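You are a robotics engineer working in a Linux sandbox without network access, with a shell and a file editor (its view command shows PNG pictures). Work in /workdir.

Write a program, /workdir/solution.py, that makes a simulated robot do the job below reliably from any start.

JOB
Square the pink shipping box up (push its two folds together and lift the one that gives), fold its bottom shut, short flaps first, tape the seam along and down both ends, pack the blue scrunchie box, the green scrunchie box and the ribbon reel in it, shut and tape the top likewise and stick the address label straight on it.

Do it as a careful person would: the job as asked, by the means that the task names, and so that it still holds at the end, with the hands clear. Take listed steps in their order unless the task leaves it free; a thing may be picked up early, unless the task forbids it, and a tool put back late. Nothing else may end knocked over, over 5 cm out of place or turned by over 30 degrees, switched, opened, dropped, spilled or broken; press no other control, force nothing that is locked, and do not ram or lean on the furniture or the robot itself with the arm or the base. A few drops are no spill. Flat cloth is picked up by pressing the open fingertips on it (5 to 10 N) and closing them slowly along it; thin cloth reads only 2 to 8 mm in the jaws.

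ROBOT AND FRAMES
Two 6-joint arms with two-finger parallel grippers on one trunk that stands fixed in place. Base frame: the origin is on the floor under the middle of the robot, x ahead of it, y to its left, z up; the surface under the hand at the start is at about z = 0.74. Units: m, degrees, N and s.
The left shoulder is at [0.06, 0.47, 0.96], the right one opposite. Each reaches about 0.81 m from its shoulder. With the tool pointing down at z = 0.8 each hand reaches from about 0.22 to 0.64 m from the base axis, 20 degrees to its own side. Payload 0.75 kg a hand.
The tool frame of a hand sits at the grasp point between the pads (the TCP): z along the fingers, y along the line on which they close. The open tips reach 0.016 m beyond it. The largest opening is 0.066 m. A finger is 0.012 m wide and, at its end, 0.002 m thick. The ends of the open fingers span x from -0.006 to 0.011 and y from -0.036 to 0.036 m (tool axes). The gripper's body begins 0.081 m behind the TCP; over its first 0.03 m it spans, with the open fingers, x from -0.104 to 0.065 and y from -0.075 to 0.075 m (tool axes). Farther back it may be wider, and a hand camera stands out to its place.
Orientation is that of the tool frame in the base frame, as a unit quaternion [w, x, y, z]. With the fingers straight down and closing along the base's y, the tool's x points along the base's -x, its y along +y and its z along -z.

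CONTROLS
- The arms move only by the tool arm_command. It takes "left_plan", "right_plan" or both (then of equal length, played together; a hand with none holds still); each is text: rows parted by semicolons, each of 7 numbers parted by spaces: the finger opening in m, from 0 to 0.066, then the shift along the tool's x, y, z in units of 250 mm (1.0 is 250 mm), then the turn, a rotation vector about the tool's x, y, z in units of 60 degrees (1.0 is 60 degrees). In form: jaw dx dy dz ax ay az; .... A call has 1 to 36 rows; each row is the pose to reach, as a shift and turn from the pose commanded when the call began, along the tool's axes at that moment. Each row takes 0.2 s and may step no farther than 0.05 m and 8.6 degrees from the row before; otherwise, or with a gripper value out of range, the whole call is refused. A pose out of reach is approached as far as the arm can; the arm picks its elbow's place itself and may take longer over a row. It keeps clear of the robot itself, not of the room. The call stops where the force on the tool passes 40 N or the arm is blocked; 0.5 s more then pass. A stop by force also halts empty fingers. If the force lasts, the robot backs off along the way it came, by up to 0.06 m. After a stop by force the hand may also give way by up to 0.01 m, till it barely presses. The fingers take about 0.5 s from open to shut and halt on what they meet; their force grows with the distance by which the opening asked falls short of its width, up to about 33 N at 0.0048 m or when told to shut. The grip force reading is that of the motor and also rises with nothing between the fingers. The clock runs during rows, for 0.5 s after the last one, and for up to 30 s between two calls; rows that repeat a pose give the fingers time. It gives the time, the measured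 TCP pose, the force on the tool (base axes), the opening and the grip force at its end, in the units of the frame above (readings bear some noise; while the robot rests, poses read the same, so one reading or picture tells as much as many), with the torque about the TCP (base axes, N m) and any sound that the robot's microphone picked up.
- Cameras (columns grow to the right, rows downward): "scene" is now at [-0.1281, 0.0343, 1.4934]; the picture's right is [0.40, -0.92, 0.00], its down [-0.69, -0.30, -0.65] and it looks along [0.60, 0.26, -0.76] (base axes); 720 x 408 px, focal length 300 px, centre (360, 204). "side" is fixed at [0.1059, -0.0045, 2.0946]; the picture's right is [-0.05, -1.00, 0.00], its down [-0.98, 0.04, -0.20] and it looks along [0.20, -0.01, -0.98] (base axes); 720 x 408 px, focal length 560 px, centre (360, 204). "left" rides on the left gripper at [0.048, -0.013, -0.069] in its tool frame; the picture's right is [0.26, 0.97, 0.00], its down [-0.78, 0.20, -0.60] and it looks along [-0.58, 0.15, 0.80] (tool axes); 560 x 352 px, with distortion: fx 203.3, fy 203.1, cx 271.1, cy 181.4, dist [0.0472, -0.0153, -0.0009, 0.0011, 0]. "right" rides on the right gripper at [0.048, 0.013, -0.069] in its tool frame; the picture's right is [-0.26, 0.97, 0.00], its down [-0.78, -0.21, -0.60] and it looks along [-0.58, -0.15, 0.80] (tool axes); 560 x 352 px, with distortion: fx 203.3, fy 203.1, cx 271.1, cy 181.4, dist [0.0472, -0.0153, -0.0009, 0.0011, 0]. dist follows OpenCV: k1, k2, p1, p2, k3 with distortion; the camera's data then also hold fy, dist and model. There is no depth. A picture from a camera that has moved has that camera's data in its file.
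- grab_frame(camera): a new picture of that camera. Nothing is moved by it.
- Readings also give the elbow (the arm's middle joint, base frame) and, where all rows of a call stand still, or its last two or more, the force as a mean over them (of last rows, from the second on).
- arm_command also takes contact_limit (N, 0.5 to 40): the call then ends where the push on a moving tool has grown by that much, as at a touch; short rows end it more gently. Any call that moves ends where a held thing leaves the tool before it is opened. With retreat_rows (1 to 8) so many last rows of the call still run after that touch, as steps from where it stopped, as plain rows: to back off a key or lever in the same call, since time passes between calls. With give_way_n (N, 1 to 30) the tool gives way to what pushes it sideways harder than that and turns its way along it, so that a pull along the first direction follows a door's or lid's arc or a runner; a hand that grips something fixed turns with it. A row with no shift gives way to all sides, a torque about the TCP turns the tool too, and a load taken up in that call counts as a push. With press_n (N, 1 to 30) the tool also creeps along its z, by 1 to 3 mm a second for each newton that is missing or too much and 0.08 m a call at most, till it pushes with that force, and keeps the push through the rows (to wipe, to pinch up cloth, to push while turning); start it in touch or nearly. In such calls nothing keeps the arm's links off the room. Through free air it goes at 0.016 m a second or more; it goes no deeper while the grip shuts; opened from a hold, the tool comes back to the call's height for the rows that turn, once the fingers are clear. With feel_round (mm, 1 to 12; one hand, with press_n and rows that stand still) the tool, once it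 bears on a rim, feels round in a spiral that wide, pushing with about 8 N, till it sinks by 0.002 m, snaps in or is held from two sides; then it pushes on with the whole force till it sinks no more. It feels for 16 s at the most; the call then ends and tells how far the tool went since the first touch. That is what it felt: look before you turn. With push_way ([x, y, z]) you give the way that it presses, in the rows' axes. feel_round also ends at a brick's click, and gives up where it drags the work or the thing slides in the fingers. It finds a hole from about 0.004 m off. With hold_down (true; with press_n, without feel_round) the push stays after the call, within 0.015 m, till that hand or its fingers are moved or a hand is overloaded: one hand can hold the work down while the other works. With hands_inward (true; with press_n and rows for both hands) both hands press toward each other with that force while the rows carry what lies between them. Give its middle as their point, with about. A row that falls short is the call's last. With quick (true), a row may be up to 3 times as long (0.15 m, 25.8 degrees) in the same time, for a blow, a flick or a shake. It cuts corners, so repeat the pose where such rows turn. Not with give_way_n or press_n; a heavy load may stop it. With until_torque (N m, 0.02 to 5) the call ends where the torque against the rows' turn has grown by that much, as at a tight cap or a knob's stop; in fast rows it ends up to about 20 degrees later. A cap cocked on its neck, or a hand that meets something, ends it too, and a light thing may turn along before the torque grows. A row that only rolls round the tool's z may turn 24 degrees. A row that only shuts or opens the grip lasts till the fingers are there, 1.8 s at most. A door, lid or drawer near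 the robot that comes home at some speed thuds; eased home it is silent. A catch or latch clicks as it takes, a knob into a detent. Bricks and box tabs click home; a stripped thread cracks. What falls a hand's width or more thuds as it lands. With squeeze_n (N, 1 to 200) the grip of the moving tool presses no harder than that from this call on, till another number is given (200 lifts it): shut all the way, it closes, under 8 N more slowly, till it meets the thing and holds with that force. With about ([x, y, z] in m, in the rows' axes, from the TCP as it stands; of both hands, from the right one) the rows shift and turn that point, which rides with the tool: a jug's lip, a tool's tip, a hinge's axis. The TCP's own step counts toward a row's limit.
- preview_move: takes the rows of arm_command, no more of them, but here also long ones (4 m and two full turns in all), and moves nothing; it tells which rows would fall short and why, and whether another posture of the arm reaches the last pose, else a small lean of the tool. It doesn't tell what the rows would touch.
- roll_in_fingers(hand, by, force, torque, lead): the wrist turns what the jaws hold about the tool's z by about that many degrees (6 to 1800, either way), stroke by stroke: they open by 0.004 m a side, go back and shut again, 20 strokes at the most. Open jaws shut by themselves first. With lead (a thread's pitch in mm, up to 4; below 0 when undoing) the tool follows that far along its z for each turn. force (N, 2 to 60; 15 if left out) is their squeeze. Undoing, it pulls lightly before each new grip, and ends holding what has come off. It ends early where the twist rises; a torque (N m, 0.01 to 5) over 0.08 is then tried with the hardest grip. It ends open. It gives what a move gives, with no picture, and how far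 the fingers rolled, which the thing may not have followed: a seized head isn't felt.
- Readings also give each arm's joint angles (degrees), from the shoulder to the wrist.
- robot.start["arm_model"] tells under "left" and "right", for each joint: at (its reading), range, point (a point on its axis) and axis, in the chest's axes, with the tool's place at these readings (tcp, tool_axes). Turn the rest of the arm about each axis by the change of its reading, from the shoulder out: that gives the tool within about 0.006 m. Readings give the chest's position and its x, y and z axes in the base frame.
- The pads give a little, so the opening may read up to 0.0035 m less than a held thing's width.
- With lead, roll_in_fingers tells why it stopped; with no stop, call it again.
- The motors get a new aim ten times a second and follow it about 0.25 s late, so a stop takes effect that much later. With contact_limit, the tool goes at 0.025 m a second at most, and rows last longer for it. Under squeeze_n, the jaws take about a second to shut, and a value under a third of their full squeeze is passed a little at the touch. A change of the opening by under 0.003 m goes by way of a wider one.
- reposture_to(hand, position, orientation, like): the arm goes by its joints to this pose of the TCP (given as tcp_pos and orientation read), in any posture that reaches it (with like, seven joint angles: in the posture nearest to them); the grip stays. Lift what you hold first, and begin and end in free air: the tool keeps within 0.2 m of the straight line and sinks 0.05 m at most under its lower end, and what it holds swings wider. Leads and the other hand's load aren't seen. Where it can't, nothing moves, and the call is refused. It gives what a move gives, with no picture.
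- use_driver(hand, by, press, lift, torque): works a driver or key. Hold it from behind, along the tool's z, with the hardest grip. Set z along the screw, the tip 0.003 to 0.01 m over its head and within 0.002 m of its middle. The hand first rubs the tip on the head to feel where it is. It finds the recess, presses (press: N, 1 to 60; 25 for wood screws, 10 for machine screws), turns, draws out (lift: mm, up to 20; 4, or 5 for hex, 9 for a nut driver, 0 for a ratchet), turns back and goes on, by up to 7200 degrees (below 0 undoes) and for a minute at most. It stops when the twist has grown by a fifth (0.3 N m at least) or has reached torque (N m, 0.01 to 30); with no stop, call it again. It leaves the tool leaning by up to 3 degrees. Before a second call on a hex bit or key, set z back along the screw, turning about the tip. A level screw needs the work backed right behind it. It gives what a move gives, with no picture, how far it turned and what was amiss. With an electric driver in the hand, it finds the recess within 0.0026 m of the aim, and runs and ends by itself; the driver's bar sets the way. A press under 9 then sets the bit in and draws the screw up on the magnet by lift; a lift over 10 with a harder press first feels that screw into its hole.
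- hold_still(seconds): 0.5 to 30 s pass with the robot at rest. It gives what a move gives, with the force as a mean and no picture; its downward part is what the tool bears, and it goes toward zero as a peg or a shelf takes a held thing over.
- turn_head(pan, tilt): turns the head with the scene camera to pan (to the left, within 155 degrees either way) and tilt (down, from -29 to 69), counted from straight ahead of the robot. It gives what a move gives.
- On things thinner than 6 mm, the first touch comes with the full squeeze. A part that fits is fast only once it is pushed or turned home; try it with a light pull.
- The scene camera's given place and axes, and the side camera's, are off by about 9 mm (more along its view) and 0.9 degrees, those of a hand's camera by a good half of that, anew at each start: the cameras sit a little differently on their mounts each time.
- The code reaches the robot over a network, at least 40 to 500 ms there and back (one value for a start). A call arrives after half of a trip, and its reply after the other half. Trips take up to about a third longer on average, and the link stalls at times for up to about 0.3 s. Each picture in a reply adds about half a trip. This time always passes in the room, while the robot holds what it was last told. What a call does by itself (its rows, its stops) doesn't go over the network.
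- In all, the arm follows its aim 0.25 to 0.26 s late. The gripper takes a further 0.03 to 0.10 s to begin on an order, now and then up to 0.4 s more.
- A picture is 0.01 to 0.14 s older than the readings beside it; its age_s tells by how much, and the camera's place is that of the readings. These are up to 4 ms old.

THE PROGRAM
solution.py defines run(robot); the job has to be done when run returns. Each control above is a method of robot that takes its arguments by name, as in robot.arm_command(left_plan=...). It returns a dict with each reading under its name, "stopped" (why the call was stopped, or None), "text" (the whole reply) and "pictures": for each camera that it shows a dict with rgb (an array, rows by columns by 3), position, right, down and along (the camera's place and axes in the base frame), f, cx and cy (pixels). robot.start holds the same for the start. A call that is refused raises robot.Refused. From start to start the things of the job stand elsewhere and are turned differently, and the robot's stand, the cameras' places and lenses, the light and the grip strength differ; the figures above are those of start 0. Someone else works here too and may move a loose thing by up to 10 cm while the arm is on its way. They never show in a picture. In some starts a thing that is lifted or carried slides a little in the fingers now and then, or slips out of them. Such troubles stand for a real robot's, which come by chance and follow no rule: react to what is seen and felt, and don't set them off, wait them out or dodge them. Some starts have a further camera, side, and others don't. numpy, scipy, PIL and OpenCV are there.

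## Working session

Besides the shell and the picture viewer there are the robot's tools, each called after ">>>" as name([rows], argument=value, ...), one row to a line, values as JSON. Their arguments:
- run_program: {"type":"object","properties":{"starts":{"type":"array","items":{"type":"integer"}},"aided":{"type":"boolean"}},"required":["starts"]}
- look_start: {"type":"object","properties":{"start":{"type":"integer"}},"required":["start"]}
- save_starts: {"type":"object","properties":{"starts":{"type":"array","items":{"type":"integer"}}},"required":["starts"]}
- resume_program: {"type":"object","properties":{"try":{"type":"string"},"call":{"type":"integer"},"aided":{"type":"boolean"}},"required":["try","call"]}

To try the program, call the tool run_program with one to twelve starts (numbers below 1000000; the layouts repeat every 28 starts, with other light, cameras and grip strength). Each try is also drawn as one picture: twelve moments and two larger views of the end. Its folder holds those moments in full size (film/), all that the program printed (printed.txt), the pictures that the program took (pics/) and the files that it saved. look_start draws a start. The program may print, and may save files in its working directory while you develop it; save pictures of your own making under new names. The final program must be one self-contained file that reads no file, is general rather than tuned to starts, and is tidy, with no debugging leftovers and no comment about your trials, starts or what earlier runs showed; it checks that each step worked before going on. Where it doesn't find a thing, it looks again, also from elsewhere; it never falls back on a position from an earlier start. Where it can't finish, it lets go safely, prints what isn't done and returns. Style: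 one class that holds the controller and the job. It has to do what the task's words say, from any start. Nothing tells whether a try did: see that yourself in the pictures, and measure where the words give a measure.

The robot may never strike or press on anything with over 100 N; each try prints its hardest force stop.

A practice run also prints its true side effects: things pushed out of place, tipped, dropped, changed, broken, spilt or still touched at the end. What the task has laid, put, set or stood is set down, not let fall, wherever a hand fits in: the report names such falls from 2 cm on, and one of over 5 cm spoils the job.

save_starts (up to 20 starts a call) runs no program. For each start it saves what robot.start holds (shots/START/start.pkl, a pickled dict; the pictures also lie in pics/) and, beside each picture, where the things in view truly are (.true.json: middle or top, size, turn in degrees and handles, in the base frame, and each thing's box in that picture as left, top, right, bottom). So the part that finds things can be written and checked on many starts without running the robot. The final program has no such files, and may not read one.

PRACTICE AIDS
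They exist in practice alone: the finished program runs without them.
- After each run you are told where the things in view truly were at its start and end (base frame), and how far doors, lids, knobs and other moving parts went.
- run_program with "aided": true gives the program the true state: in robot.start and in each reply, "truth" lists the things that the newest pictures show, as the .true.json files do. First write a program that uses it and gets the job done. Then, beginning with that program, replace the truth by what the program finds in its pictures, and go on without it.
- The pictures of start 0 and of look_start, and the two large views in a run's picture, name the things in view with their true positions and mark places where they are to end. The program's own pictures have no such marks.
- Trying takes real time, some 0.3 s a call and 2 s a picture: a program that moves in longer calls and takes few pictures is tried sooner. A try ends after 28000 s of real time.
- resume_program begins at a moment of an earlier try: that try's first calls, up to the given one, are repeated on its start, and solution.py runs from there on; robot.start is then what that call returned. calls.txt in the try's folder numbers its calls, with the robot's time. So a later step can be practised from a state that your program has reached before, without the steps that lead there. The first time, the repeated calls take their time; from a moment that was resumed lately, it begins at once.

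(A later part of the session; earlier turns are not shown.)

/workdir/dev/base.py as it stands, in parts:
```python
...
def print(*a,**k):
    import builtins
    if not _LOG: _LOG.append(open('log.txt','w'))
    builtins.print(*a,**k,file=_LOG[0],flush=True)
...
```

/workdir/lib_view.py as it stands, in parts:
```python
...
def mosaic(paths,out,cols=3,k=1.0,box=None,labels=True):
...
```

```bash
cd /workdir/dev; cat calfit.py geo.py layouts.py dry.py tc.py; cat ../lib_view.py; cat ../shots/3/pics/*scene*.true.json | head -c 5000
```

```text
import sys; sys.path.insert(0,'/workdir')
from base import *
from lib_view import *
import builtins; print=builtins.print
from scipy.optimize import least_squares
from scipy.ndimage import map_coordinates, gaussian_filter
np.set_printoptions(precision=2,suppress=True,linewidth=150)
def model(b):
    e=hd(b['yaw']); n=np.cross(UP,e); A=V(*b['centre'][:2],0)-0.105*e
    P=lambda s,t,z:A+s*e+t*n+z*UP
    segs=[]
    for sg in(1,-1):
        segs+=[(P(0.16,sg*0.123,0.7525),P(0.35,sg*0.123,0.7525),sg*n),
               (P(0.01,sg*0.1215,0.7455),P(0.14,sg*0.1215,0.747),sg*n),
               (P(0.003,sg*0.055,0.747),P(0.003,sg*0.115,0.747),-e),(P(0.357,sg*0.055,0.7525),P(0.357,sg*0.115,0.7525),e)]
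    segs+=[(P(0,-0.04,0.747),P(0,0.04,0.747),-e),(P(0.36,-0.04,0.7525),P(0.36,0.04,0.7525),e)]
    pts=[];dirs=[];outs=[]
    for a,bb,o in segs:
        for t in np.linspace(0,1,int(np.linalg.norm(bb-a)/0.006)): pts.append(a+t*(bb-a));dirs.append(unit(bb-a));outs.append(o)
    slots=np.array([P(0.15,sg*t,0.752) for sg in(1,-1) for t in np.linspace(0.055,0.112,10)])
    return np.array(pts),np.array(dirs),np.array(outs),slots,n,e
def moved(c,x):
    R=Rot.from_rotvec(x[3:]).as_matrix(); d=dict(c)
    for k in('right','down','along'): d[k]=R@c[k]
    d['position']=c['position']+x[:3]; return d
def fit(c,b):
    im=gaussian_filter(c['rgb'].astype(float),(0.7,0.7,0)); S=im.sum(2)+30
    pk=(im[...,0]-im[...,1])/S; lum=im.mean(2)
    pts,dirs,outs,slots,n,e=model(b); x=np.zeros(6)
    pinkv=np.median(pk[(pk>0.06)&(im[...,2]>im[...,1]*0.95)&(lum>60)])
    ispink=(np.abs(pk-pinkv)<0.4*pinkv)&(im[...,2]>0.9*im[...,1])
    for w in(35,25,12,6,4):
        cc=moved(c,x); uv=project(cc,pts); t=project(cc,pts+0.001*dirs)-uv; t/=np.linalg.norm(t,axis=1,keepdims=True)
        N=np.stack([t[:,1],-t[:,0]],1); N*=np.sign(((project(cc,pts+0.001*outs)-uv)*N).sum(1))[:,None]
        O=[];ss=np.arange(-w-4,w+4.1,0.5)
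        for i in range(len(pts)):
            L=uv[i]+ss[:,None]*N[i]
            ok=(L[:,0]>1)&(L[:,0]<558)&(L[:,1]>1)&(L[:,1]<350)
            if ok.sum()<20: continue
            g=lambda I:map_coordinates(I.astype(float),[L[:,1],L[:,0]],order=1,mode='nearest')
            p=g(ispink); l=g(lum); pp=g(pk*S)
            best=None
            for k in range(8,len(ss)-8):
                if ok[k-8] and ok[k+8] and p[k-8:k-3].mean()>0.9 and p[k+5:k+9].mean()<0.1 and l[k+8]>0.55*l[k-6]:
                    sc=pp[k-1]-pp[k+1]
                    if best is None or sc>best[0]: best=(sc,k)
            if best: O.append((pts[i],L[best[1]],N[i]))
        if w<=12:
            us=project(cc,slots); t=project(cc,slots+0.001*n)-us; t/=np.linalg.norm(t,axis=1,keepdims=True); M=np.stack([t[:,1],-t[:,0]],1)
            for i in range(len(slots)):
                L=us[i]+ss[:,None]*M[i]
                if L.min()<1 or L[:,0].max()>558 or L[:,1].max()>350: continue
                p=map_coordinates(ispink.astype(float),[L[:,1],L[:,0]],order=1); l=map_coordinates(lum,[L[:,1],L[:,0]],order=1)
                if p[:3].mean()>0.9 and p[-3:].mean()>0.9 and l.min()<0.6*l[0]:
                    wt=np.maximum(0,0.8*l[0]-l); O.append((slots[i],(L*wt[:,None]).sum(0)/wt.sum(),M[i]))
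        if len(O)<20: return None
        Pm,U,Nn=map(np.array,zip(*O))
        f=lambda x:np.r_[((project(moved(c,x),Pm)-U)*Nn).sum(1),x[:3]/(0.01 if w>12 else 0.03),x[3:]/0.1]
        r=least_squares(f,x,loss='soft_l1',f_scale=max(0.5,w/10)); x=r.x
    cov=np.linalg.inv(r.jac.T@r.jac)
    return x,np.sqrt(np.diag(cov)),np.median(np.abs(r.fun[:-6])),(Pm,U,Nn)
if __name__=='__main__':
  out={}
  for s in (3,10):
    rec,tr=pickle.load(open(f'../runs/007_start{s}/cal.pkl','rb')); b=[t for t in tr if t['name']=='pink shipping box'][0]
    for r in rec:
        o=fit(r['pic'],b); r['fit']=o
        if o is None: print('fail'); continue
        x,sd,med,O=o; h=r['h']; p,R=fk(h,r['q']); Re=Rot.from_rotvec(x[3:]).as_matrix()
        dt=r['pic']['position']+x[:3]+Re@(p-r['pic']['position'])-p
        print(s,h[0],'q',np.round(r['q']).astype(int),'tcp',dt*1e3,'rot(tool)',np.degrees(R.T@x[3:]),'sd %.1f med %.2f'%(sd[:3].max()*1e3,med))
        r['pic']={k:v for k,v in r['pic'].items() if k!='rgb'}
    out[s]=rec
  pickle.dump(out,open('../tmp/calfit.pkl','wb'))
import itertools
def hand_points(hand,jaw=0.0):
    def block(x,y,z,n=(3,3,2)): return [p for p in itertools.product(np.linspace(*x,n[0]),np.linspace(*y,n[1]),np.linspace(*z,n[2]))]
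    P=[]
    for sd in(-1,1):
        for z,x0,x1,t in((0.016,-0.002,0.009,0.002),(0.0,-0.007,0.013,0.008),(-0.02,-0.016,0.019,0.017),(-0.045,-0.033,0.027,0.026),(-0.07,-0.025,0.025,0.026)):
            P+=[(x,sd*(jaw/2+y),z) for x in(x0,x1) for y in(0,t)]
    P+=block((-0.025,0.022),(-0.075,0.075),(-0.104,-0.081),(2,7,2))
    P+=block((-0.04,0.02),(-0.025,0.025),(-0.22,-0.104),(2,2,5))
    P+=block((-0.112,-0.05),(-0.022,0.022),(-0.14,-0.095),(3,2,2))
    c=0.013*MIRROR[hand]
    P+=block((0.035,0.065),(c-0.012,c+0.012),(-0.09,-0.069),(2,2,2))
    return np.array(P)
def platform_gap(P):
    dx=P[:,0]-0.19; dz=P[:,2]-0.838
    return float(np.min(np.where((dx>0)&(dz>0),np.hypot(dx,dz),np.maximum(dx,dz))))
def check(hand,p,R,jaw=0.0,like=None):
    P=p+hand_points(hand,jaw)@R.T
    q=inverse(hand,p,R,like)
    return 'q %s platform %.0f table %.0f'%(None if q is None else np.round(q).astype(int).tolist(),1e3*platform_gap(P),1e3*(P[:,2].min()-TABLE))
def flip(q): return vec(*q[:3],wrap(q[3]+180),-q[4],wrap(q[5]+180))
def path(hand,poses,flipped=False,jaw=0.02,q=None,step=0.02):
    """joint path through poses; returns summary"""
    if q is None:
        q=inverse(hand,*poses[0])
        if q is None: return 'unreachable 0'
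        if flipped: q=flip(q)
    Q=[q]; gap=9; tab=9; H=hand_points(hand,jaw); rate=0; reach=0
    for k,(a,b) in enumerate(zip(poses,poses[1:])):
        n=int(np.ceil(max(np.linalg.norm(a[0]-b[0])/step,np.linalg.norm(turn_of(a[1].T@b[1]))/4,1)))
        for i in range(n+1):
            p,R=blend(a,b,i/n); q2=inverse(hand,p,R)
            if q2 is None: return 'unreachable leg %d'%k
            q2=min(q2,flip(q2),key=lambda o:np.linalg.norm(wrap(o-q)))
            q2=q+wrap(q2-q); rate=max(rate,np.abs(q2-q).max()); q=q2; Q.append(q)
            P=p+H@R.T; gap=min(gap,platform_gap(P)); tab=min(tab,P[:,2].min()-TABLE)
    Q=np.array(Q)
    return 'lo %s hi %s |q5|min %.0f step %.0f platform %.0f table %.0f'%(Q.min(0).round().astype(int).tolist(),Q.max(0).round().astype(int).tolist(),np.abs(Q[:,4]).min(),rate,gap*1e3,tab*1e3)
import json,glob,numpy as np,cv2
def things(i):
    out={}
    for f in glob.glob('/workdir/shots/%d/pics/*.true.json'%i):
        d=json.load(open(f)); d=d if isinstance(d,list) else d.get('things',d)
        for t in d:
            k=t['name']+(str(t['centre']) if t['name']=='scrunchie box' else '')
            out[k]=t
    return list(out.values())
if __name__=='__main__':
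    S=330; tiles=[]
    for i in range(28):
        im=np.full((int(0.75*S),int(1.15*S),3),255,np.uint8)
        px=lambda p:(int((0.45-p[1])*S),int((0.9-p[0])*S))
        def rect(c,sz,yaw,col):
            e=np.array([np.cos(np.radians(yaw)),np.sin(np.radians(yaw))]);n=np.array([-e[1],e[0]])
            P=[np.array(c[:2])+a*e*sz[0]/2+b*n*sz[1]/2 for a,b in((1,1),(1,-1),(-1,-1),(-1,1))]
            cv2.polylines(im,[np.array([px(p) for p in P])],True,col,1,cv2.LINE_AA)
        for x in(0.2,0.4,0.6,0.8): cv2.line(im,px((x,1)),px((x,-1)),(225,225,225))
        for y in(-.6,-.4,-0.2,0,0.2,.4): cv2.line(im,px((0,y)),px((1,y)),(225,225,225) if y else (150,150,150))
        for t in things(i):
            n=t['name']
            if n=='pink shipping box':
                e=np.array([np.cos(np.radians(t['yaw'])),np.sin(np.radians(t['yaw']))])
                rect(np.array(t['centre'][:2])+0.075*e,(0.36,0.246),t['yaw'],(200,0,255))
            elif 'size' in t and 'centre' in t and 'yaw' in t:
                col={'scrunchie box':(0,150,0),'ribbon reel':(150,0,100),'red tape gun':(0,0,255),'address label':(255,0,0)}.get(n,(80,80,80))
                rect(t['centre'],t['size'],t['yaw'],col)
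        cv2.putText(im,str(i),(3,15),0,0.55,(0,0,0),2); cv2.rectangle(im,(0,0),im.shape[1::-1],(0,0,0),2)
        tiles.append(im)
    tiles+= [tiles[0]*0]*2
    cv2.imwrite('/workdir/tmp/a.png',np.vstack([np.hstack(tiles[k:k+5]) for k in range(0,30,5)]))
"""dry.py run ck : runs ../solution.py on an ideal robot from a checkpoint (truth frozen), to catch reach errors"""
import sys,pickle,runpy,os,numpy as np,json
from scipy.spatial.transform import Rotation
os.environ['DRY']='1'; os.chdir('/workdir/tmp'); G=runpy.run_path('../solution.py')
n,d=pickle.load(open('/workdir/runs/%s/ck_%s.pkl'%tuple(sys.argv[1:3]),'rb'))
class M:
    class Refused(Exception): pass
    def __init__(s):
        s.pose=dict(d['sent']); s.q={h:d['joints'][h].copy() for h in G['HANDS']}; s.jaw=dict(d['jaw']); s.t=0
        s.truth=d.get('_truth') or json.loads(os.environ.get('TRUTH','[]')); s.start=s.rep()
    def rep(s):
        r={'t':s.t,'stopped':None,'text':'','truth':s.truth,'pictures':{c:None for c in('left','right','scene','side')}}
        for h in G['HANDS']:
            p,R=s.pose[h]; q=G['inverse'](h,p,R,s.q[h])
            if q is None: print('ROBOT CANNOT REACH',h,p); q=s.q[h]
            s.q[h]=q; x,y,z,w=Rotation.from_matrix(R).as_quat()
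            r.update({h+'_tcp_pos':list(p),h+'_orientation':[w,x,y,z],h+'_joint angles':list(np.insert(q,2,0)),h+'_gripper_width':s.jaw[h],h+'_wrist_force':[0,0,0],h+'_grip_force':0,h+'_torque':[0,0,0]})
        return r
    def arm_command(s,left_plan=None,right_plan=None,**k):
        for h,pl in(('left',left_plan),('right',right_plan)):
            if not pl: continue
            p,R=s.pose[h]; rows=np.array([[float(x) for x in r.split()] for r in pl.split(';')])
            for r in rows:
                s.pose[h]=(p+R@r[1:4]*0.25,R@G['turned'](r[4:]*60)); s.jaw[h]=r[0]; q=s.q[h]; s.rep()
                if np.abs(s.q[h]-q).max()>20: print('JOINT JUMP',h,q.round(),s.q[h].round())
        s.t+=0.2*len(rows)+0.5; return s.rep()
    def reposture_to(s,hand,position,orientation,like):
        w,x,y,z=orientation; s.pose[hand]=(np.array(position),Rotation.from_quat([x,y,z,w]).as_matrix()); s.q[hand]=np.delete(like,2); s.t+=2; return s.rep()
    def __getattr__(s,k): return lambda **kw:s.rep()
m=M(); G['run'](m); print('dry ok, t %.0f'%m.t)
import sys; sys.path.insert(0,'/workdir')
from lib_view import *
exec(open('/workdir/dev/p0_head.py').read())
np.set_printoptions(precision=4,suppress=True,linewidth=150)
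CAL={3:{'left':vec(-0.96,-0.69,0.72,1.71,-0.2,0.3,-4.57,1.45,12.08,0.47,0.01,-0.13),'right':vec(-1.51,-0.27,-0.1,2.56,1.24,-1.05,-5.64,1.27,3.26,0,-0.48,0.61)}}
def tcam(path,start=3):
    """true camera of a hand picture, and the true tool pose"""
    c=cam(path); h='left' if path.endswith('left.png') else 'right'; x=CAL[start][h]; m=MIRROR[h]
    B=np.column_stack([unit(vec(-0.26*m,0.966,0)),unit(vec(-0.776,-0.208*m,-0.596)),unit(vec(-0.576,-0.154*m,0.803))])
    R=np.column_stack([c['right'],c['down'],c['along']])@np.linalg.inv(B); U,_,Vt=np.linalg.svd(R); R=U@Vt
    o=vec(0.048,0.013*m,-0.069); p=c['position']-R@o
    q=inverse(h,p,R); p2,R2=forward(h,q+x[:6]); T=R2@turned(x[9:12])@R.T
    for k in('right','down','along'): c[k]=T@c[k]
    c['position']=p2+R2@(o+x[6:9]*1e-3); c['tool']=(p2,R2)
    return c
import numpy as np, cv2, pickle, json, glob, os
def up(path,out,box=None,k=3):
    im=cv2.imread(path)
    if box: im=im[box[1]:box[3],box[0]:box[2]]
    cv2.imwrite(out,cv2.resize(im,None,fx=k,fy=k,interpolation=cv2.INTER_CUBIC))
def mosaic(paths,out,cols=3,k=1.0,box=None,labels=True):
    ims=[]
    for p in paths:
        im=cv2.imread(p)
        if box: im=im[box[1]:box[3],box[0]:box[2]]
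        im=cv2.resize(im,None,fx=k,fy=k,interpolation=cv2.INTER_CUBIC if k>1 else cv2.INTER_AREA)
        if labels:
            t='/'.join(p.split('/')[-3:]).replace('/pics','').replace('.png','')
            cv2.putText(im,t,(3,13),0,0.45,(0,0,0),3);cv2.putText(im,t,(3,13),0,0.45,(0,255,255),1)
        ims.append(im)
    h=max(i.shape[0] for i in ims);w=max(i.shape[1] for i in ims)
    rows=(len(ims)+cols-1)//cols
    M=np.zeros((rows*h,cols*w,3),np.uint8)
    for n,i in enumerate(ims): M[n//cols*h:n//cols*h+i.shape[0],n%cols*w:n%cols*w+i.shape[1]]=i
    cv2.imwrite(out,M)
def cam(path):
    c=json.load(open(path.replace('.png','.json')))
    for k in('position','right','down','along'): c[k]=np.array(c[k],float)
    c['bgr']=cv2.imread(path); c['rgb']=c['bgr'][...,::-1].copy()
    return c
def project(c,P):
    P=np.asarray(P,float); d=P-c['position']
    z=d@c['along']; x=d@c['right']/z; y=d@c['down']/z
    if 'dist' in c:
        k1,k2,p1,p2,k3=c['dist']; r2=np.minimum(x*x+y*y,3.5); f=1+k1*r2+k2*r2*r2
        x,y=x*f+2*p1*x*y+p2*(r2+2*x*x), y*f+p1*(r2+2*y*y)+2*p2*x*y
    return np.stack([c['cx']+c['f']*x,c['cy']+c.get('fy',c['f'])*y],-1)
def ray(c,uv):
    uv=np.asarray(uv,float)
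    x=(uv[...,0]-c['cx'])/c['f']; y=(uv[...,1]-c['cy'])/c.get('fy',c['f'])
    if 'dist' in c:
        k1,k2,p1,p2,k3=c['dist']; x0,y0=x,y
        for _ in range(10):
            r2=x*x+y*y; f=1+k1*r2+k2*r2*r2
            x,y=(x0-2*p1*x*y-p2*(r2+2*x*x))/f,(y0-p1*(r2+2*y*y)-2*p2*x*y)/f
    d=x[...,None]*c['right']+y[...,None]*c['down']+c['along']
    return d/np.linalg.norm(d,axis=-1,keepdims=True)
def onz(c,uv,z):
    d=ray(c,uv); return c['position']+d*((z-c['position'][2])/d[...,2])[...,None]
def tri(obs):
    A=np.zeros((3,3));b=np.zeros(3)
    for c,uv in obs:
        d=ray(c,uv);M=np.eye(3)-np.outer(d,d);A+=M;b+=M@c['position']
    p=np.linalg.solve(A,b)
    return p,[float(np.linalg.norm(np.cross(p-c['position'],ray(c,uv)))) for c,uv in obs]
def topview(c,z,xr,yr,res=0.001,grid=0.05):
    xs=np.arange(xr[1],xr[0],-res); ys=np.arange(yr[1],yr[0],-res)
    X,Y=np.meshgrid(xs,ys,indexing='ij'); P=np.stack([X,Y,np.full_like(X,z)],-1)
    uv=project(c,P).astype(np.float32); uv[((P-c['position'])@c['along'])<0.01]=-10
    im=cv2.remap(c['bgr'],uv[...,0],uv[...,1],cv2.INTER_CUBIC)
    if grid:
        o=im.copy()
        for x in np.arange(np.ceil(xr[0]/grid)*grid,xr[1],grid):
            r=int(round((xr[1]-x)/res)); cv2.line(o,(0,r),(o.shape[1],r),(255,255,0),1); cv2.putText(im,'%.2f'%x,(0,r-2),0,0.4,(255,0,0),1)
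        for y in np.arange(np.ceil(yr[0]/grid)*grid,yr[1],grid):
            r=int(round((yr[1]-y)/res)); cv2.line(o,(r,0),(r,o.shape[0]),(255,255,0),1); cv2.putText(im,'%.2f'%y,(r+2,12),0,0.4,(255,0,0),1)
        im=cv2.addWeighted(im,0.7,o,0.3,0)
    return im
{"time_s": 0.0, "things": [{"name": "pink shipping box", "centre": [0.402, 0.024, 0.742], "size": [0.21, 0.096, 0.004], "yaw": -85.0, "tilt": 0, "foot_top_z": [0.74, 0.743]}, {"name": "scrunchie box", "centre": [0.341, 0.204, 0.757], "size": [0.105, 0.052, 0.034], "yaw": -80.0, "tilt": 0, "foot_top_z": [0.74, 0.774], "box": [327, 227, 358, 246]}, {"name": "pink shipping box inside", "top": [0.36, 0.02, 0.818], "size": [0.198, 0.138], "yaw": -85.0}, {"name": "scrunchie box", "centre": [0.426, 0.267, 0.757], "size": [0.105, 0.052, 0.034], "yaw": -85.0, "tilt": 0, "foot_top_z": [0.74, 0.774], "box": [318, 207, 348, 225]}, {"name": "ribbon reel", "centre": [0.524, 0.184, 0.753], "size": [0.054, 0.054, 0.027], "yaw": -153.0, "tilt": 0, "foot_top_z": [0.74, 0.767], "box": [353, 194, 366, 208]}, {"name": "address label", "centre": [0.596, 0.204, 0.816], "size": [0.076, 0.06, 0.0], "yaw": -77.0, "tilt": 0, "foot_top_z": [0.815, 0.816], "box": [349, 172, 368, 183]}, {"name": "pink shipping box left bottom flap", "centre": [0.317, 0.047, 0.748], "handles": [[0.289, 0.021, 0.749]], "moves": "turns", "axis": [0.08, -1.0, 0.03], "pivot": [0.355, 0.05, 0.748], "now": 0.0, "shut_open": [90.0, 0.0], "box": [363, 240, 406, 264]}, {"name": "pink shipping box front bottom flap", "centre": [0.316, 0.017, 0.742], "handles": [[0.283, 0.048, 0.742]], "moves": "turns", "axis": [-0.08, 1.0, 0.0], "pivot": [0.354, 0.02, 0.742], "now": 0.0, "shut_open": [90.0, 0.0], "box": [362, 246, 423, 268]}, {"name": "pink shipping box back bottom flap",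 "centre": [0.328, -0.133, 0.751], "handles": [[0.301, -0.169, 0.751]], "moves": "turns", "axis": [0.08, -1.0, 0.0], "pivot": [0.366, -0.13, 0.751], "now": 0.0, "shut_open": [90.0, 0.0], "box": [407, 245, 471, 273]}, {"name": "pink shipping box left wall", "centre": [0.399, 0.054, 0.748], "moves": "turns", "axis": [-1.0, -0.08, 0.0], "pivot": [0.405, -0.021, 0.749], "now": 2.0, "shut_open": [90.0, 0.0], "box": [365, 221, 407, 244]}, {"name": "pink shipping box back wall", "centre": [0.414, -0.126, 0.751], "moves": "turns", "axis": [-1.0, -0.08, 0.0], "pivot": [0.423, -0.23, 0.749], "now": 178.0, "shut_open": [90.0, 0.0], "box": [406, 223, 469, 253]}, {"name": "pink shipping box left top flap", "centre": [0.481, 0.06, 0.748], "handles": [[0.511, 0.063, 0.748]], "moves": "turns", "axis": [-0.08, 1.0, -0.03], "pivot": [0.443, 0.057, 0.748], "now": 0.0, "shut_open": [90.0, 0.0], "box": [369, 206, 407, 224]}, {"name": "pink shipping box front top flap", "centre": [0.488, 0.031, 0.742], "handles": [[0.517, 0.033, 0.742]], "moves": "turns", "axis": [0.08, -1.0, 0.0], "pivot": [0.45, 0.028, 0.742], "now": 0.0, "shut_open": [90.0, 0.0]}, {"name": "pink shipping box back top flap", "centre": [0.5, -0.119, 0.751], "handles": [[0.53, -0.116, 0.751]], "moves": "turns", "axis": [-0.08, 1.0, 0.0], "pivot": [0.462, -0.122, 0.751], "now": 0.0, "shut_open": [90.0, 0.0], "box": [408, 208, 464, 229]}, {"name": "label feeder", "centre": [0.647, 0.216, 0.777], "size": [0.12, 0.118, 0.075], "yaw": -77.0, "tilt": 0, "foot_top_z": [0.74, 0.815], "box": [344, 160, 373, 190]}, {"name": "yellow rag", "centre": [0.543, 0.608, 0.863], "corners": [[0.628, 0.538, 0.866], [0.611, 0.694, 0.863], [0.454, 0.68, 0.863], [0.472, 0.523, 0.863]], "top_z": 0.866, "own_corners": [[0.454, 0.68, 0.863], [0.472, 0.523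, 0.863], [0.628, 0.538, 0.866], [0.611, 0.694, 0.863]], "lies_open": 1.0, "box": [232, 151, 283, 179]}]}
```

```bash
cd /workdir/dev; python3 layouts.py; cat calfit3.py; cat e4.py | head -40; cat e25.py
```

```text
from calfit import *
D=pickle.load(open('../tmp/calfit.pkl','rb'))
def truecam(r,x):
    h=r['h']; q=r['q']; c=r['pic']; p,R=fk(h,q)
    p2,R2=fk(h,q+x[:6]); Rm=Rot.from_rotvec(x[9:12],degrees=True).as_matrix()
    d=dict(c); T=R2@Rm@R.T
    for k in('right','down','along'): d[k]=T@c[k]
    d['position']=p2+R2@(R.T@(c['position']-p)+x[6:9]*1e-3)
    return d,p2,R2
sets=[]
for s,rec in D.items():
  for h in HANDS:
    R=[r for r in rec if r['h']==h and r['fit'] and r['fit'][2]<0.2 and r['fit'][1][:3].max()<0.005]
    I=np.array([cv2.imread(p) for p in sorted(glob.glob(f'../runs/007_start{s}/pics/*{h}.png'))]).astype(float).mean(3)
    m=cv2.resize(np.percentile(I,80,axis=0),None,fx=4,fy=4,interpolation=cv2.INTER_LINEAR)
    cs=cv2.findContours((m<85).astype(np.uint8),cv2.RETR_EXTERNAL,cv2.CHAIN_APPROX_NONE)[0]
    pts=(np.vstack([c[:,0] for c in cs if len(c)>500])+0.5)/4-0.5
    pts=pts[(pts[:,0]>90)&(pts[:,0]<450)&(pts[:,1]<345)][::8]
    sets.append((s,h,R,pts))
def segs(g,sg):
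    xa,xb,t,a,b,cc=g
    T1=V(xa,sg*0.033,0.016); T2=V(xb,sg*0.033,0.016); T3=V(xb,sg*(0.033+t),0.016)
    return [(T1+0.045*V(a,0,-1),T1),(T1,T2),(T2,T3),(T3,T3+0.025*V(b,sg*cc,-1))]
def fres(c,p,R,pts,g):
    d=ray(c,pts); best=np.full(len(pts),99.)
    for sg in(1,-1):
        for a,b in segs(g,sg):
            a=unit(p+R@a-c['position']); b=unit(p+R@b-c['position']); n=unit(np.cross(a,b))
            ins=(np.cross(a,d)@n>-0.01)&(np.cross(d,b)@n>-0.01); r=d@n*203
            best=np.where(ins&(np.abs(r)<np.abs(best)),r,best)
    return best
x=np.r_[np.zeros(48),-0.006,0.006,0.002,-0.25,0.25,0.3,0,0]
x[6:9]=(-3,1,12);x[18:21]=(-5,4,3);x[30:33]=(-2.5,1,15);x[42:45]=(7,0,3)
for w in(12,5,2,1):
    keep=[]
    for k,(s,h,R,pts) in enumerate(sets):
        keep.append(np.abs(fres(*truecam(R[0],x[12*k:12*k+12]),pts,x[48:54]))<w)
    def f(x):
        o=[]
        for k,(s,h,R,pts) in enumerate(sets):
            y=x[12*k:12*k+12]
            for r in R:
                P,U,N=r['fit'][3]; o.append(0.3*((project(truecam(r,y)[0],P)+x[54:56]-U)*N).sum(1))
            o.append(0.5*np.clip(fres(*truecam(R[0],y),pts[keep[k]]-x[54:56],x[48:54]),-2*w,2*w))
            o+=[y[:6]/3,y[6:9]/6,y[9:]/0.4]
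        return np.concatenate(o)
    sol=least_squares(f,x,loss='soft_l1',f_scale=0.3,x_scale=np.r_[np.ones(48),[1e-3]*3,[0.02]*3,1,1],max_nfev=12); x=sol.x
    print(w,[k.sum() for k in keep],sol.cost,x[48:51]*1e3,x[51:])
for k,(s,h,R,pts) in enumerate(sets): print(s,h,list(np.round(x[12*k:12*k+12],2).tolist()))
def run(robot):
    s=begin(robot,('008_start3','a'))
    s.trace=lambda hs: None
    e=heading(-85); n=np.cross(UP,e)
    lean=lambda d,a: tool(d*sin(a)-UP*cos(a),x=-d)
    tip=vec(-0.002,0,0.016)
    L=s.aim('left')[0]+s.aim('left')[1]@tip+0.002*e; R=s.aim('right')[0]+s.aim('right')[1]@tip-0.002*e
    L[2]=TABLE+0.002; R[2]=TABLE+0.002   # touch level, as read
    def P(al,ar,zl,zr,push,jaw,extra=0):
        RL,RR=lean(e,al),lean(-e,ar)
        back=-0.3*max(push,0)*n
        return (L+zl*UP+push*e+back-RL@tip,RL,jaw),(R+zr*UP-(push+extra)*e+back-RR@tip,RR,jaw)
    def seq(ps,speed=0.05):
        return s.go(left=[p[0] for p in ps],right=[p[1] for p in ps],speed=speed)
    def wall():
        t=[t for t in s.last.get('truth',[]) if t['name']=='pink shipping box left wall']
        b=[t for t in s.last.get('truth',[]) if t['name']=='pink shipping box']
        return (t[0]['now'] if t else None),(b[0]['centre'],b[0]['tilt']) if b else None
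    def rep(tag):
        tz=[(s.here(h)[0]+s.here(h)[1]@tip)[2]-TABLE-0.002 for h in HANDS]
        log(tag,'tipz',f1(np.array(tz)*1e3),'F',f0(s.last['left_wrist_force']),f0(s.last['right_wrist_force']),'short',f0(s.short('left')*1e3),f0(s.short('right')*1e3),wall(),s.last['stopped'])
    s.snap('side')
    seq([P(12,12,0.005,0.005,-0.006,0.05)])
    done=False
    tries=[(22,22,zl,zr) for zl in(0.0015,0.003,0.0045) for zr in(0.006,0.0075,0.009,0.0105)]+[(0,0,0.002,0.002),(0,30,0.002,0.002),(25,0,0.002,0.002),(-10,35,0.002,0.001)]
    for al,ar,zl,zr in tries:
        jaw=0.0
        seq([P(al,ar,zl+0.004,zr+0.004,-0.007,jaw),P(al,ar,zl-0.002,zr-0.001,-0.004,jaw),P(al,ar,zl-0.002,zr-0.001,0.003,jaw)]); log('try',al,ar,zl,zr)
        ok=seq([P(al,ar,zl+0.004,zr+0.004,0.021,jaw)]); rep('  push')
        if not ok:
            log(s.last['text'][:600]); a,b=P(al,ar,0.012,0.012,-0.008,jaw); s.go(left=a,right=b); s.jump('left',*a[:2]); s.jump('right',*b[:2]); continue
        if ok and al!=22:
            seq([P(al,ar,zl+0.002,zr+0.06,0.02,jaw,0.005)]); rep('  lift'); s.info('')
            seq([P(al,ar,zl+0.004,zr+0.004,0.015,jaw)])
        if (wall()[0] or 0)>3: break
        seq([P(al,ar,zl+0.002,zr+0.002,-0.006,jaw)])
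    s.info('end')
def run(robot):
    s=begin(robot,('048_start3','a')); s.verbose=False
    s.box=vec(.344,-.058,-90.7); s.snap('side')
    s.fold_short_flaps(0.838,130); s.note('short'); s.save('a'); s.snap('scene')
    s.fold_long_flaps(0.838); s.snap('scene','side'); s.note('shut'); s.save('b')
    b=s.T('pink shipping box')
    if b: log(b['centre'],b['yaw']); s.box=vec(*(vec(*b['centre'])-0.0765*heading(b['yaw']+90))[:2],b['yaw']+1.3)
    if os.environ.get('DRY'): s.box=vec(.353,-.15,-62)
    s.take_gun(vec(.449,-.413,0),11); s.save('c')
    s.tape_seam(0.838); s.return_gun(); s.snap('scene','side'); s.note('end'); s.save('h')
```

View /workdir/tmp/a.png

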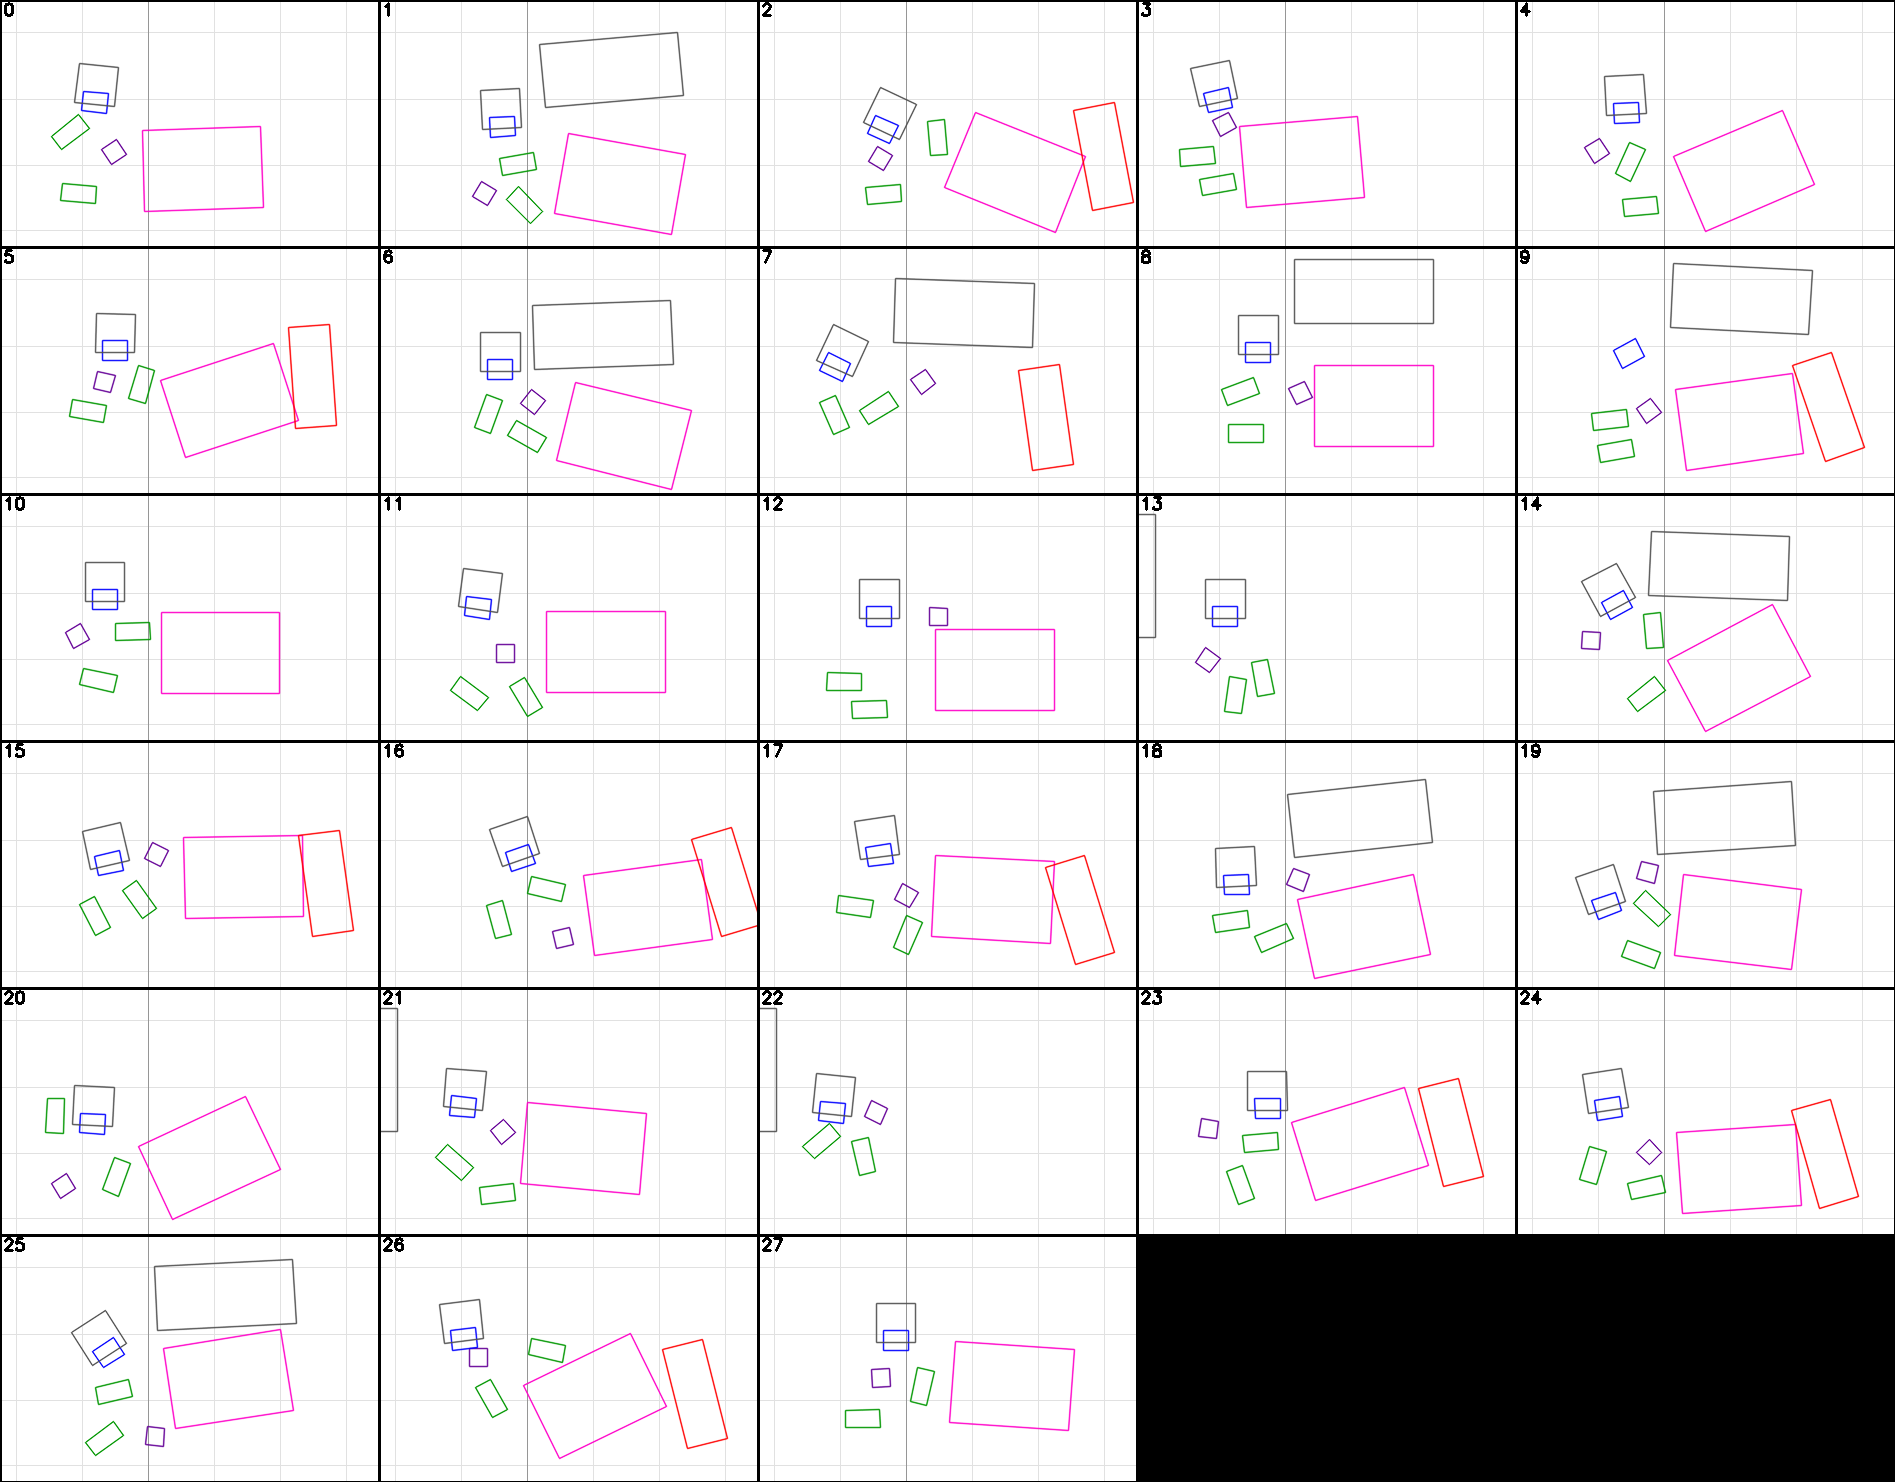

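```bash
cd /workdir; python3 -c "
from lib_view import *
f=['shots/%d/pics/000_%s.png'%(i,c) for i,c in((0,'left'),(5,'left'),(14,'left'),(16,'right'),(20,'left'),(25,'left'))]
mosaic(f,'tmp/a.png',3,1.1)
"; grep -l "cal.pkl" dev/*.py; cat dev/t4.py | head -40; python3 -c "
import pickle
d=pickle.load(open('/workdir/shots/0/start.pkl','rb'));print(d.keys());print({k:v for k,v in d['pictures']['left'].items() if k!='rgb'});print({k:v for k,v in d['pictures']['scene'].items() if k!='rgb'})"
```

```text
dev/calfit.py
dev/e2.py
exec(open('p0_head.py').read()); exec(open('geo.py').read())
def pinch(s,c,yaw,roll,phi,gap):
    e,n=heading(yaw),heading(yaw+90)
    d=-UP*cos(roll)+n*sin(roll)
    R=tool(s*e*cos(phi)+d*sin(phi),x=d)
    return c-s*e*(0.1055+0.0055*abs(sin(phi))+gap)-R@TIP,R
for yawm,yaw1,c1,p0,p1 in ((-85,-85,(.38,-.06),28,-40),(-90,-62,(.37,-.08),28,-38),(-70,-62,(.37,-.08),28,-38),(-70,-70,(.37,-.12),28,-38)):
  print(yawm,yaw1,c1,p0,p1)
  c0=vec(.353,-.147,.8545)
  for s,h in((1,'left'),(-1,'right')):
    cm=vec(.36,-.1,.91)
    P=[pinch(s,c0,-63,0,p0,.03),pinch(s,c0,-63,0,p0,0),pinch(s,c0+0.03*UP,-63,0,p0,0)]
    for r in np.linspace(0,180,10): P.append(pinch(s,cm,yawm,r,(p0 if r<90 else -p1)*cos(r),0))
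    P+=[pinch(s,vec(*c1,.80),yaw1,180,p1,0),pinch(s,vec(*c1,.80),yaw1,180,p1,0.03)]
    for f in(True,): print('  ',h,f,path(h,P,f,jaw=.066))
dict_keys(['stopped', 'text', 't', 'left_tcp_pos', 'left_orientation', 'left_wrist_force', 'left_torque', 'left_gripper_width', 'left_grip_force', 'left_joint angles', 'left_elbow', 'right_tcp_pos', 'right_orientation', 'right_wrist_force', 'right_torque', 'right_gripper_width', 'right_grip_force', 'right_joint angles', 'right_elbow', 'chest position', 'chest axes', 'head pan, tilt', 'pictures', 'arm_model'])
{'position': array([0.3188, 0.188 , 1.0637]), 'right': array([-0.2551,  0.9669,  0.0107]), 'down': array([0.7818, 0.1996, 0.5907]), 'along': array([ 0.569 ,  0.1591, -0.8068]), 'f': 203.3, 'cx': 271.1, 'cy': 181.4, 'fy': 203.1, 'dist': array([ 0.0472, -0.0153, -0.0009,  0.0011,  0.    ]), 'model': 'radial', 'age_s': 0.032}
{'position': array([-0.1281,  0.0343,  1.4934]), 'right': array([ 0.3987, -0.9171,  0.    ]), 'down': array([-0.6945, -0.3019, -0.6531]), 'along': array([ 0.5989,  0.2604, -0.7573]), 'f': 300.5, 'cx': 360.0, 'cy': 204.0, 'age_s': 0.029}
```

View /workdir/tmp/a.png

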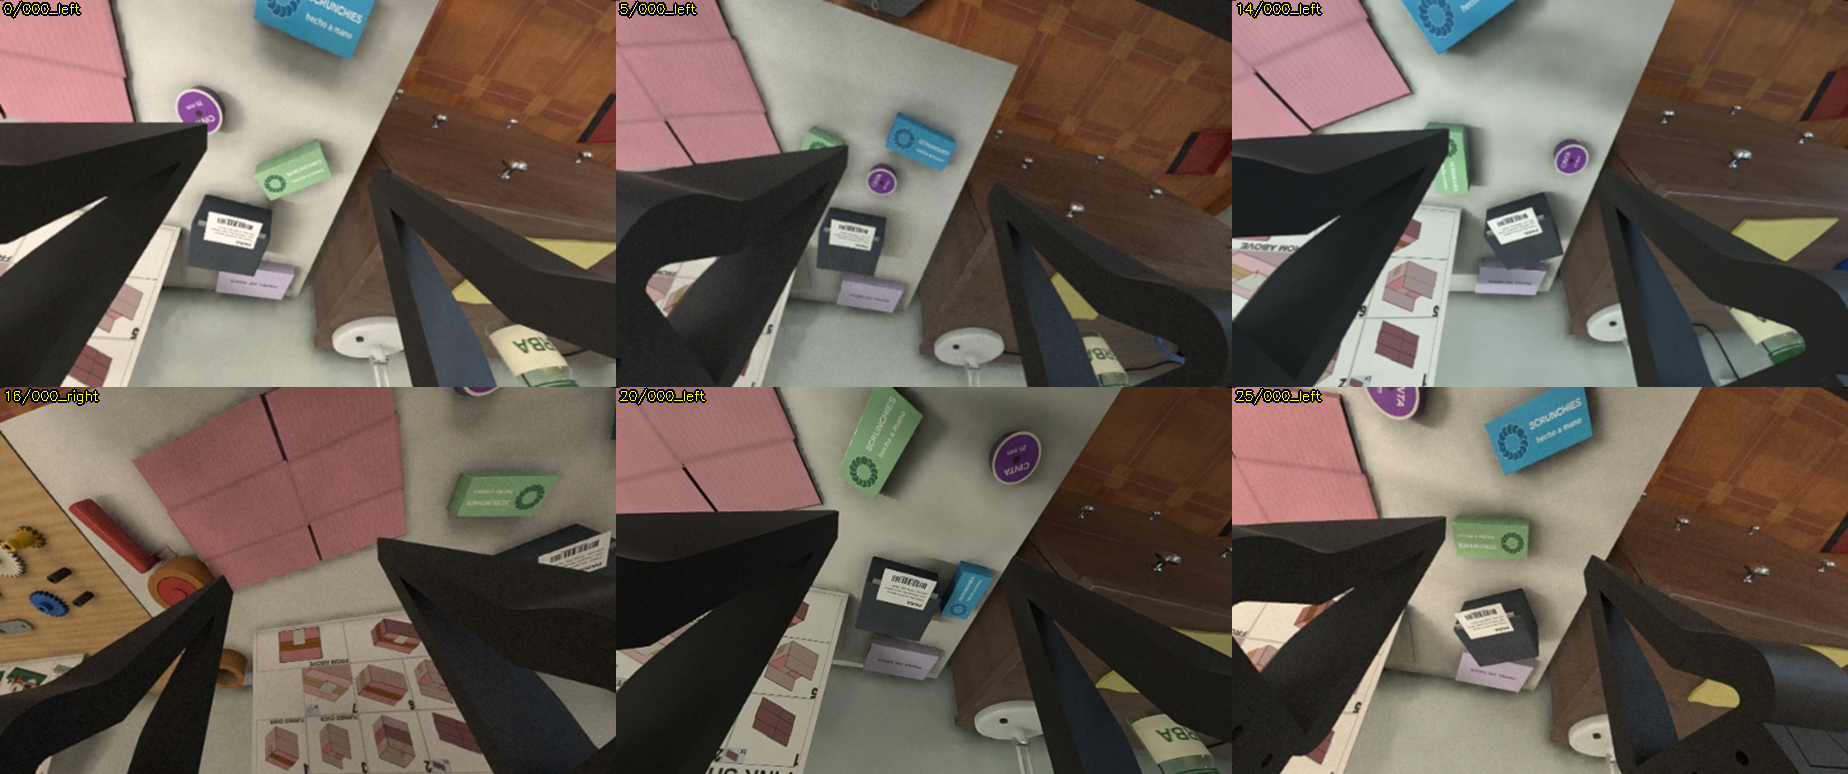

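```bash
cd /workdir/dev; cat e2.py; ls ../runs/007_start3/pics | head -40; python3 - <<'E'
import pickle
rec,tr=pickle.load(open('../runs/007_start3/cal.pkl','rb'))
print(len(rec),rec[0].keys())
for t in tr:
    if 'pink' in t['name']: print(t['name'][17:],t.get('centre'),t.get('pivot'),t.get('size'))
E
python3 calfit3.py 2>&1 | tail -6
```

```text
import pickle
CAMP={'left':V(0.048,-0.013,-0.069),'right':V(0.048,0.013,-0.069)}
def run(robot):
    c=C(robot); rng=np.random.default_rng(1)
    b=c.T('pink shipping box'); e=hd(b['yaw']); m=V(*b['centre'][:2],TABLE)+0.075*e
    rec=[]
    park={'left':V(0.30,0.42,1.08),'right':V(0.30,-0.47,1.08)}
    for h in HANDS: c.repost(h,park[h],DOWN)
    for h in HANDS:
        cand=[]
        while len(cand)<18:
            d=unit(V(*rng.uniform(-0.9,0.9,2),-1)); dist=rng.uniform(0.27,0.4)
            R=tool(d,x=hd(rng.uniform(0,360)))@ry(12)
            p=m-dist*d-R@CAMP[h]
            q=ik(h,p,R)
            if q is None or p[2]<0.88 or p[0]>0.5 or p[0]<0.22 or (q<LO+10).any() or (q>HI-10).any() or abs(q[3])>100 or q[4]<15 or q[2]<25: continue
            cand.append((p,R,q))
        q=q6(c.last,h)
        while cand:
            k=int(np.argmin([np.abs(x[2]-q).max() for x in cand])); p,R,qn=cand.pop(k)
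            try: c.repost(h,p,R,qn)
            except robot.Refused as ex: print('refused',ex); continue
            pic=c.snap(h); rec.append(dict(h=h,qprev=q,qcmd=qn,q=q6(c.last,h),r={k:v for k,v in c.last.items() if k!='pictures'},pic=pic)); q=qn
        c.repost(h,park[h],DOWN)
    pickle.dump((rec,robot.start['truth']),open('cal.pkl','wb'))
    print('real',time.time()-c.t0)
000_left.json
000_left.png
000_right.json
000_right.png
000_scene.json
000_scene.png
000_side.json
000_side.png
005_left.json
005_left.png
007_left.json
007_left.png
009_left.json
009_left.png
012_left.json
012_left.png
014_left.json
014_left.png
016_left.json
016_left.png
019_left.json
019_left.png
021_left.json
021_left.png
024_left.json
024_left.png
026_left.json
026_left.png
029_left.json
029_left.png
031_left.json
031_left.png
033_left.json
033_left.png
036_left.json
036_left.png
038_left.json
038_left.png
040_left.json
040_left.png
36 dict_keys(['h', 'qprev', 'qcmd', 'q', 'r', 'pic'])
 [0.402, 0.024, 0.742] None [0.21, 0.096, 0.004]
 inside None None [0.198, 0.138]
 left bottom flap [0.317, 0.047, 0.748] [0.355, 0.05, 0.748] None
 front bottom flap [0.316, 0.017, 0.742] [0.354, 0.02, 0.742] None
 back bottom flap [0.328, -0.133, 0.751] [0.366, -0.13, 0.751] None
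 left wall [0.399, 0.054, 0.748] [0.405, -0.021, 0.749] None
 back wall [0.414, -0.126, 0.751] [0.423, -0.23, 0.749] None
 left top flap [0.481, 0.06, 0.748] [0.443, 0.057, 0.748] None
 front top flap [0.488, 0.031, 0.742] [0.45, 0.028, 0.742] None
 back top flap [0.5, -0.119, 0.751] [0.462, -0.122, 0.751] None
2 [np.int64(197), np.int64(144), np.int64(194), np.int64(159)] 209.04758729283847 [-2.16  8.16  1.49] [-0.21  0.25  0.3  -0.17  1.02]
1 [np.int64(161), np.int64(123), np.int64(148), np.int64(115)] 189.74625176205026 [-1.85  9.41 -0.42] [-0.21  0.23  0.33 -0.11  0.74]
3 left [-0.96, -0.69, 0.72, 1.71, -0.2, 0.3, -4.57, 1.45, 12.08, 0.47, 0.01, -0.13]
3 right [-1.51, -0.27, -0.1, 2.56, 1.24, -1.05, -5.64, 1.27, 3.26, -0.0, -0.48, 0.61]
10 left [0.36, -0.35, 0.64, -0.53, -1.3, -1.79, -1.53, 0.5, 16.22, 0.23, -0.12, -0.03]
10 right [1.7, -0.28, 0.07, -5.52, 0.6, -1.14, 5.92, -0.33, 4.97, 0.16, 0.4, 0.48]
```

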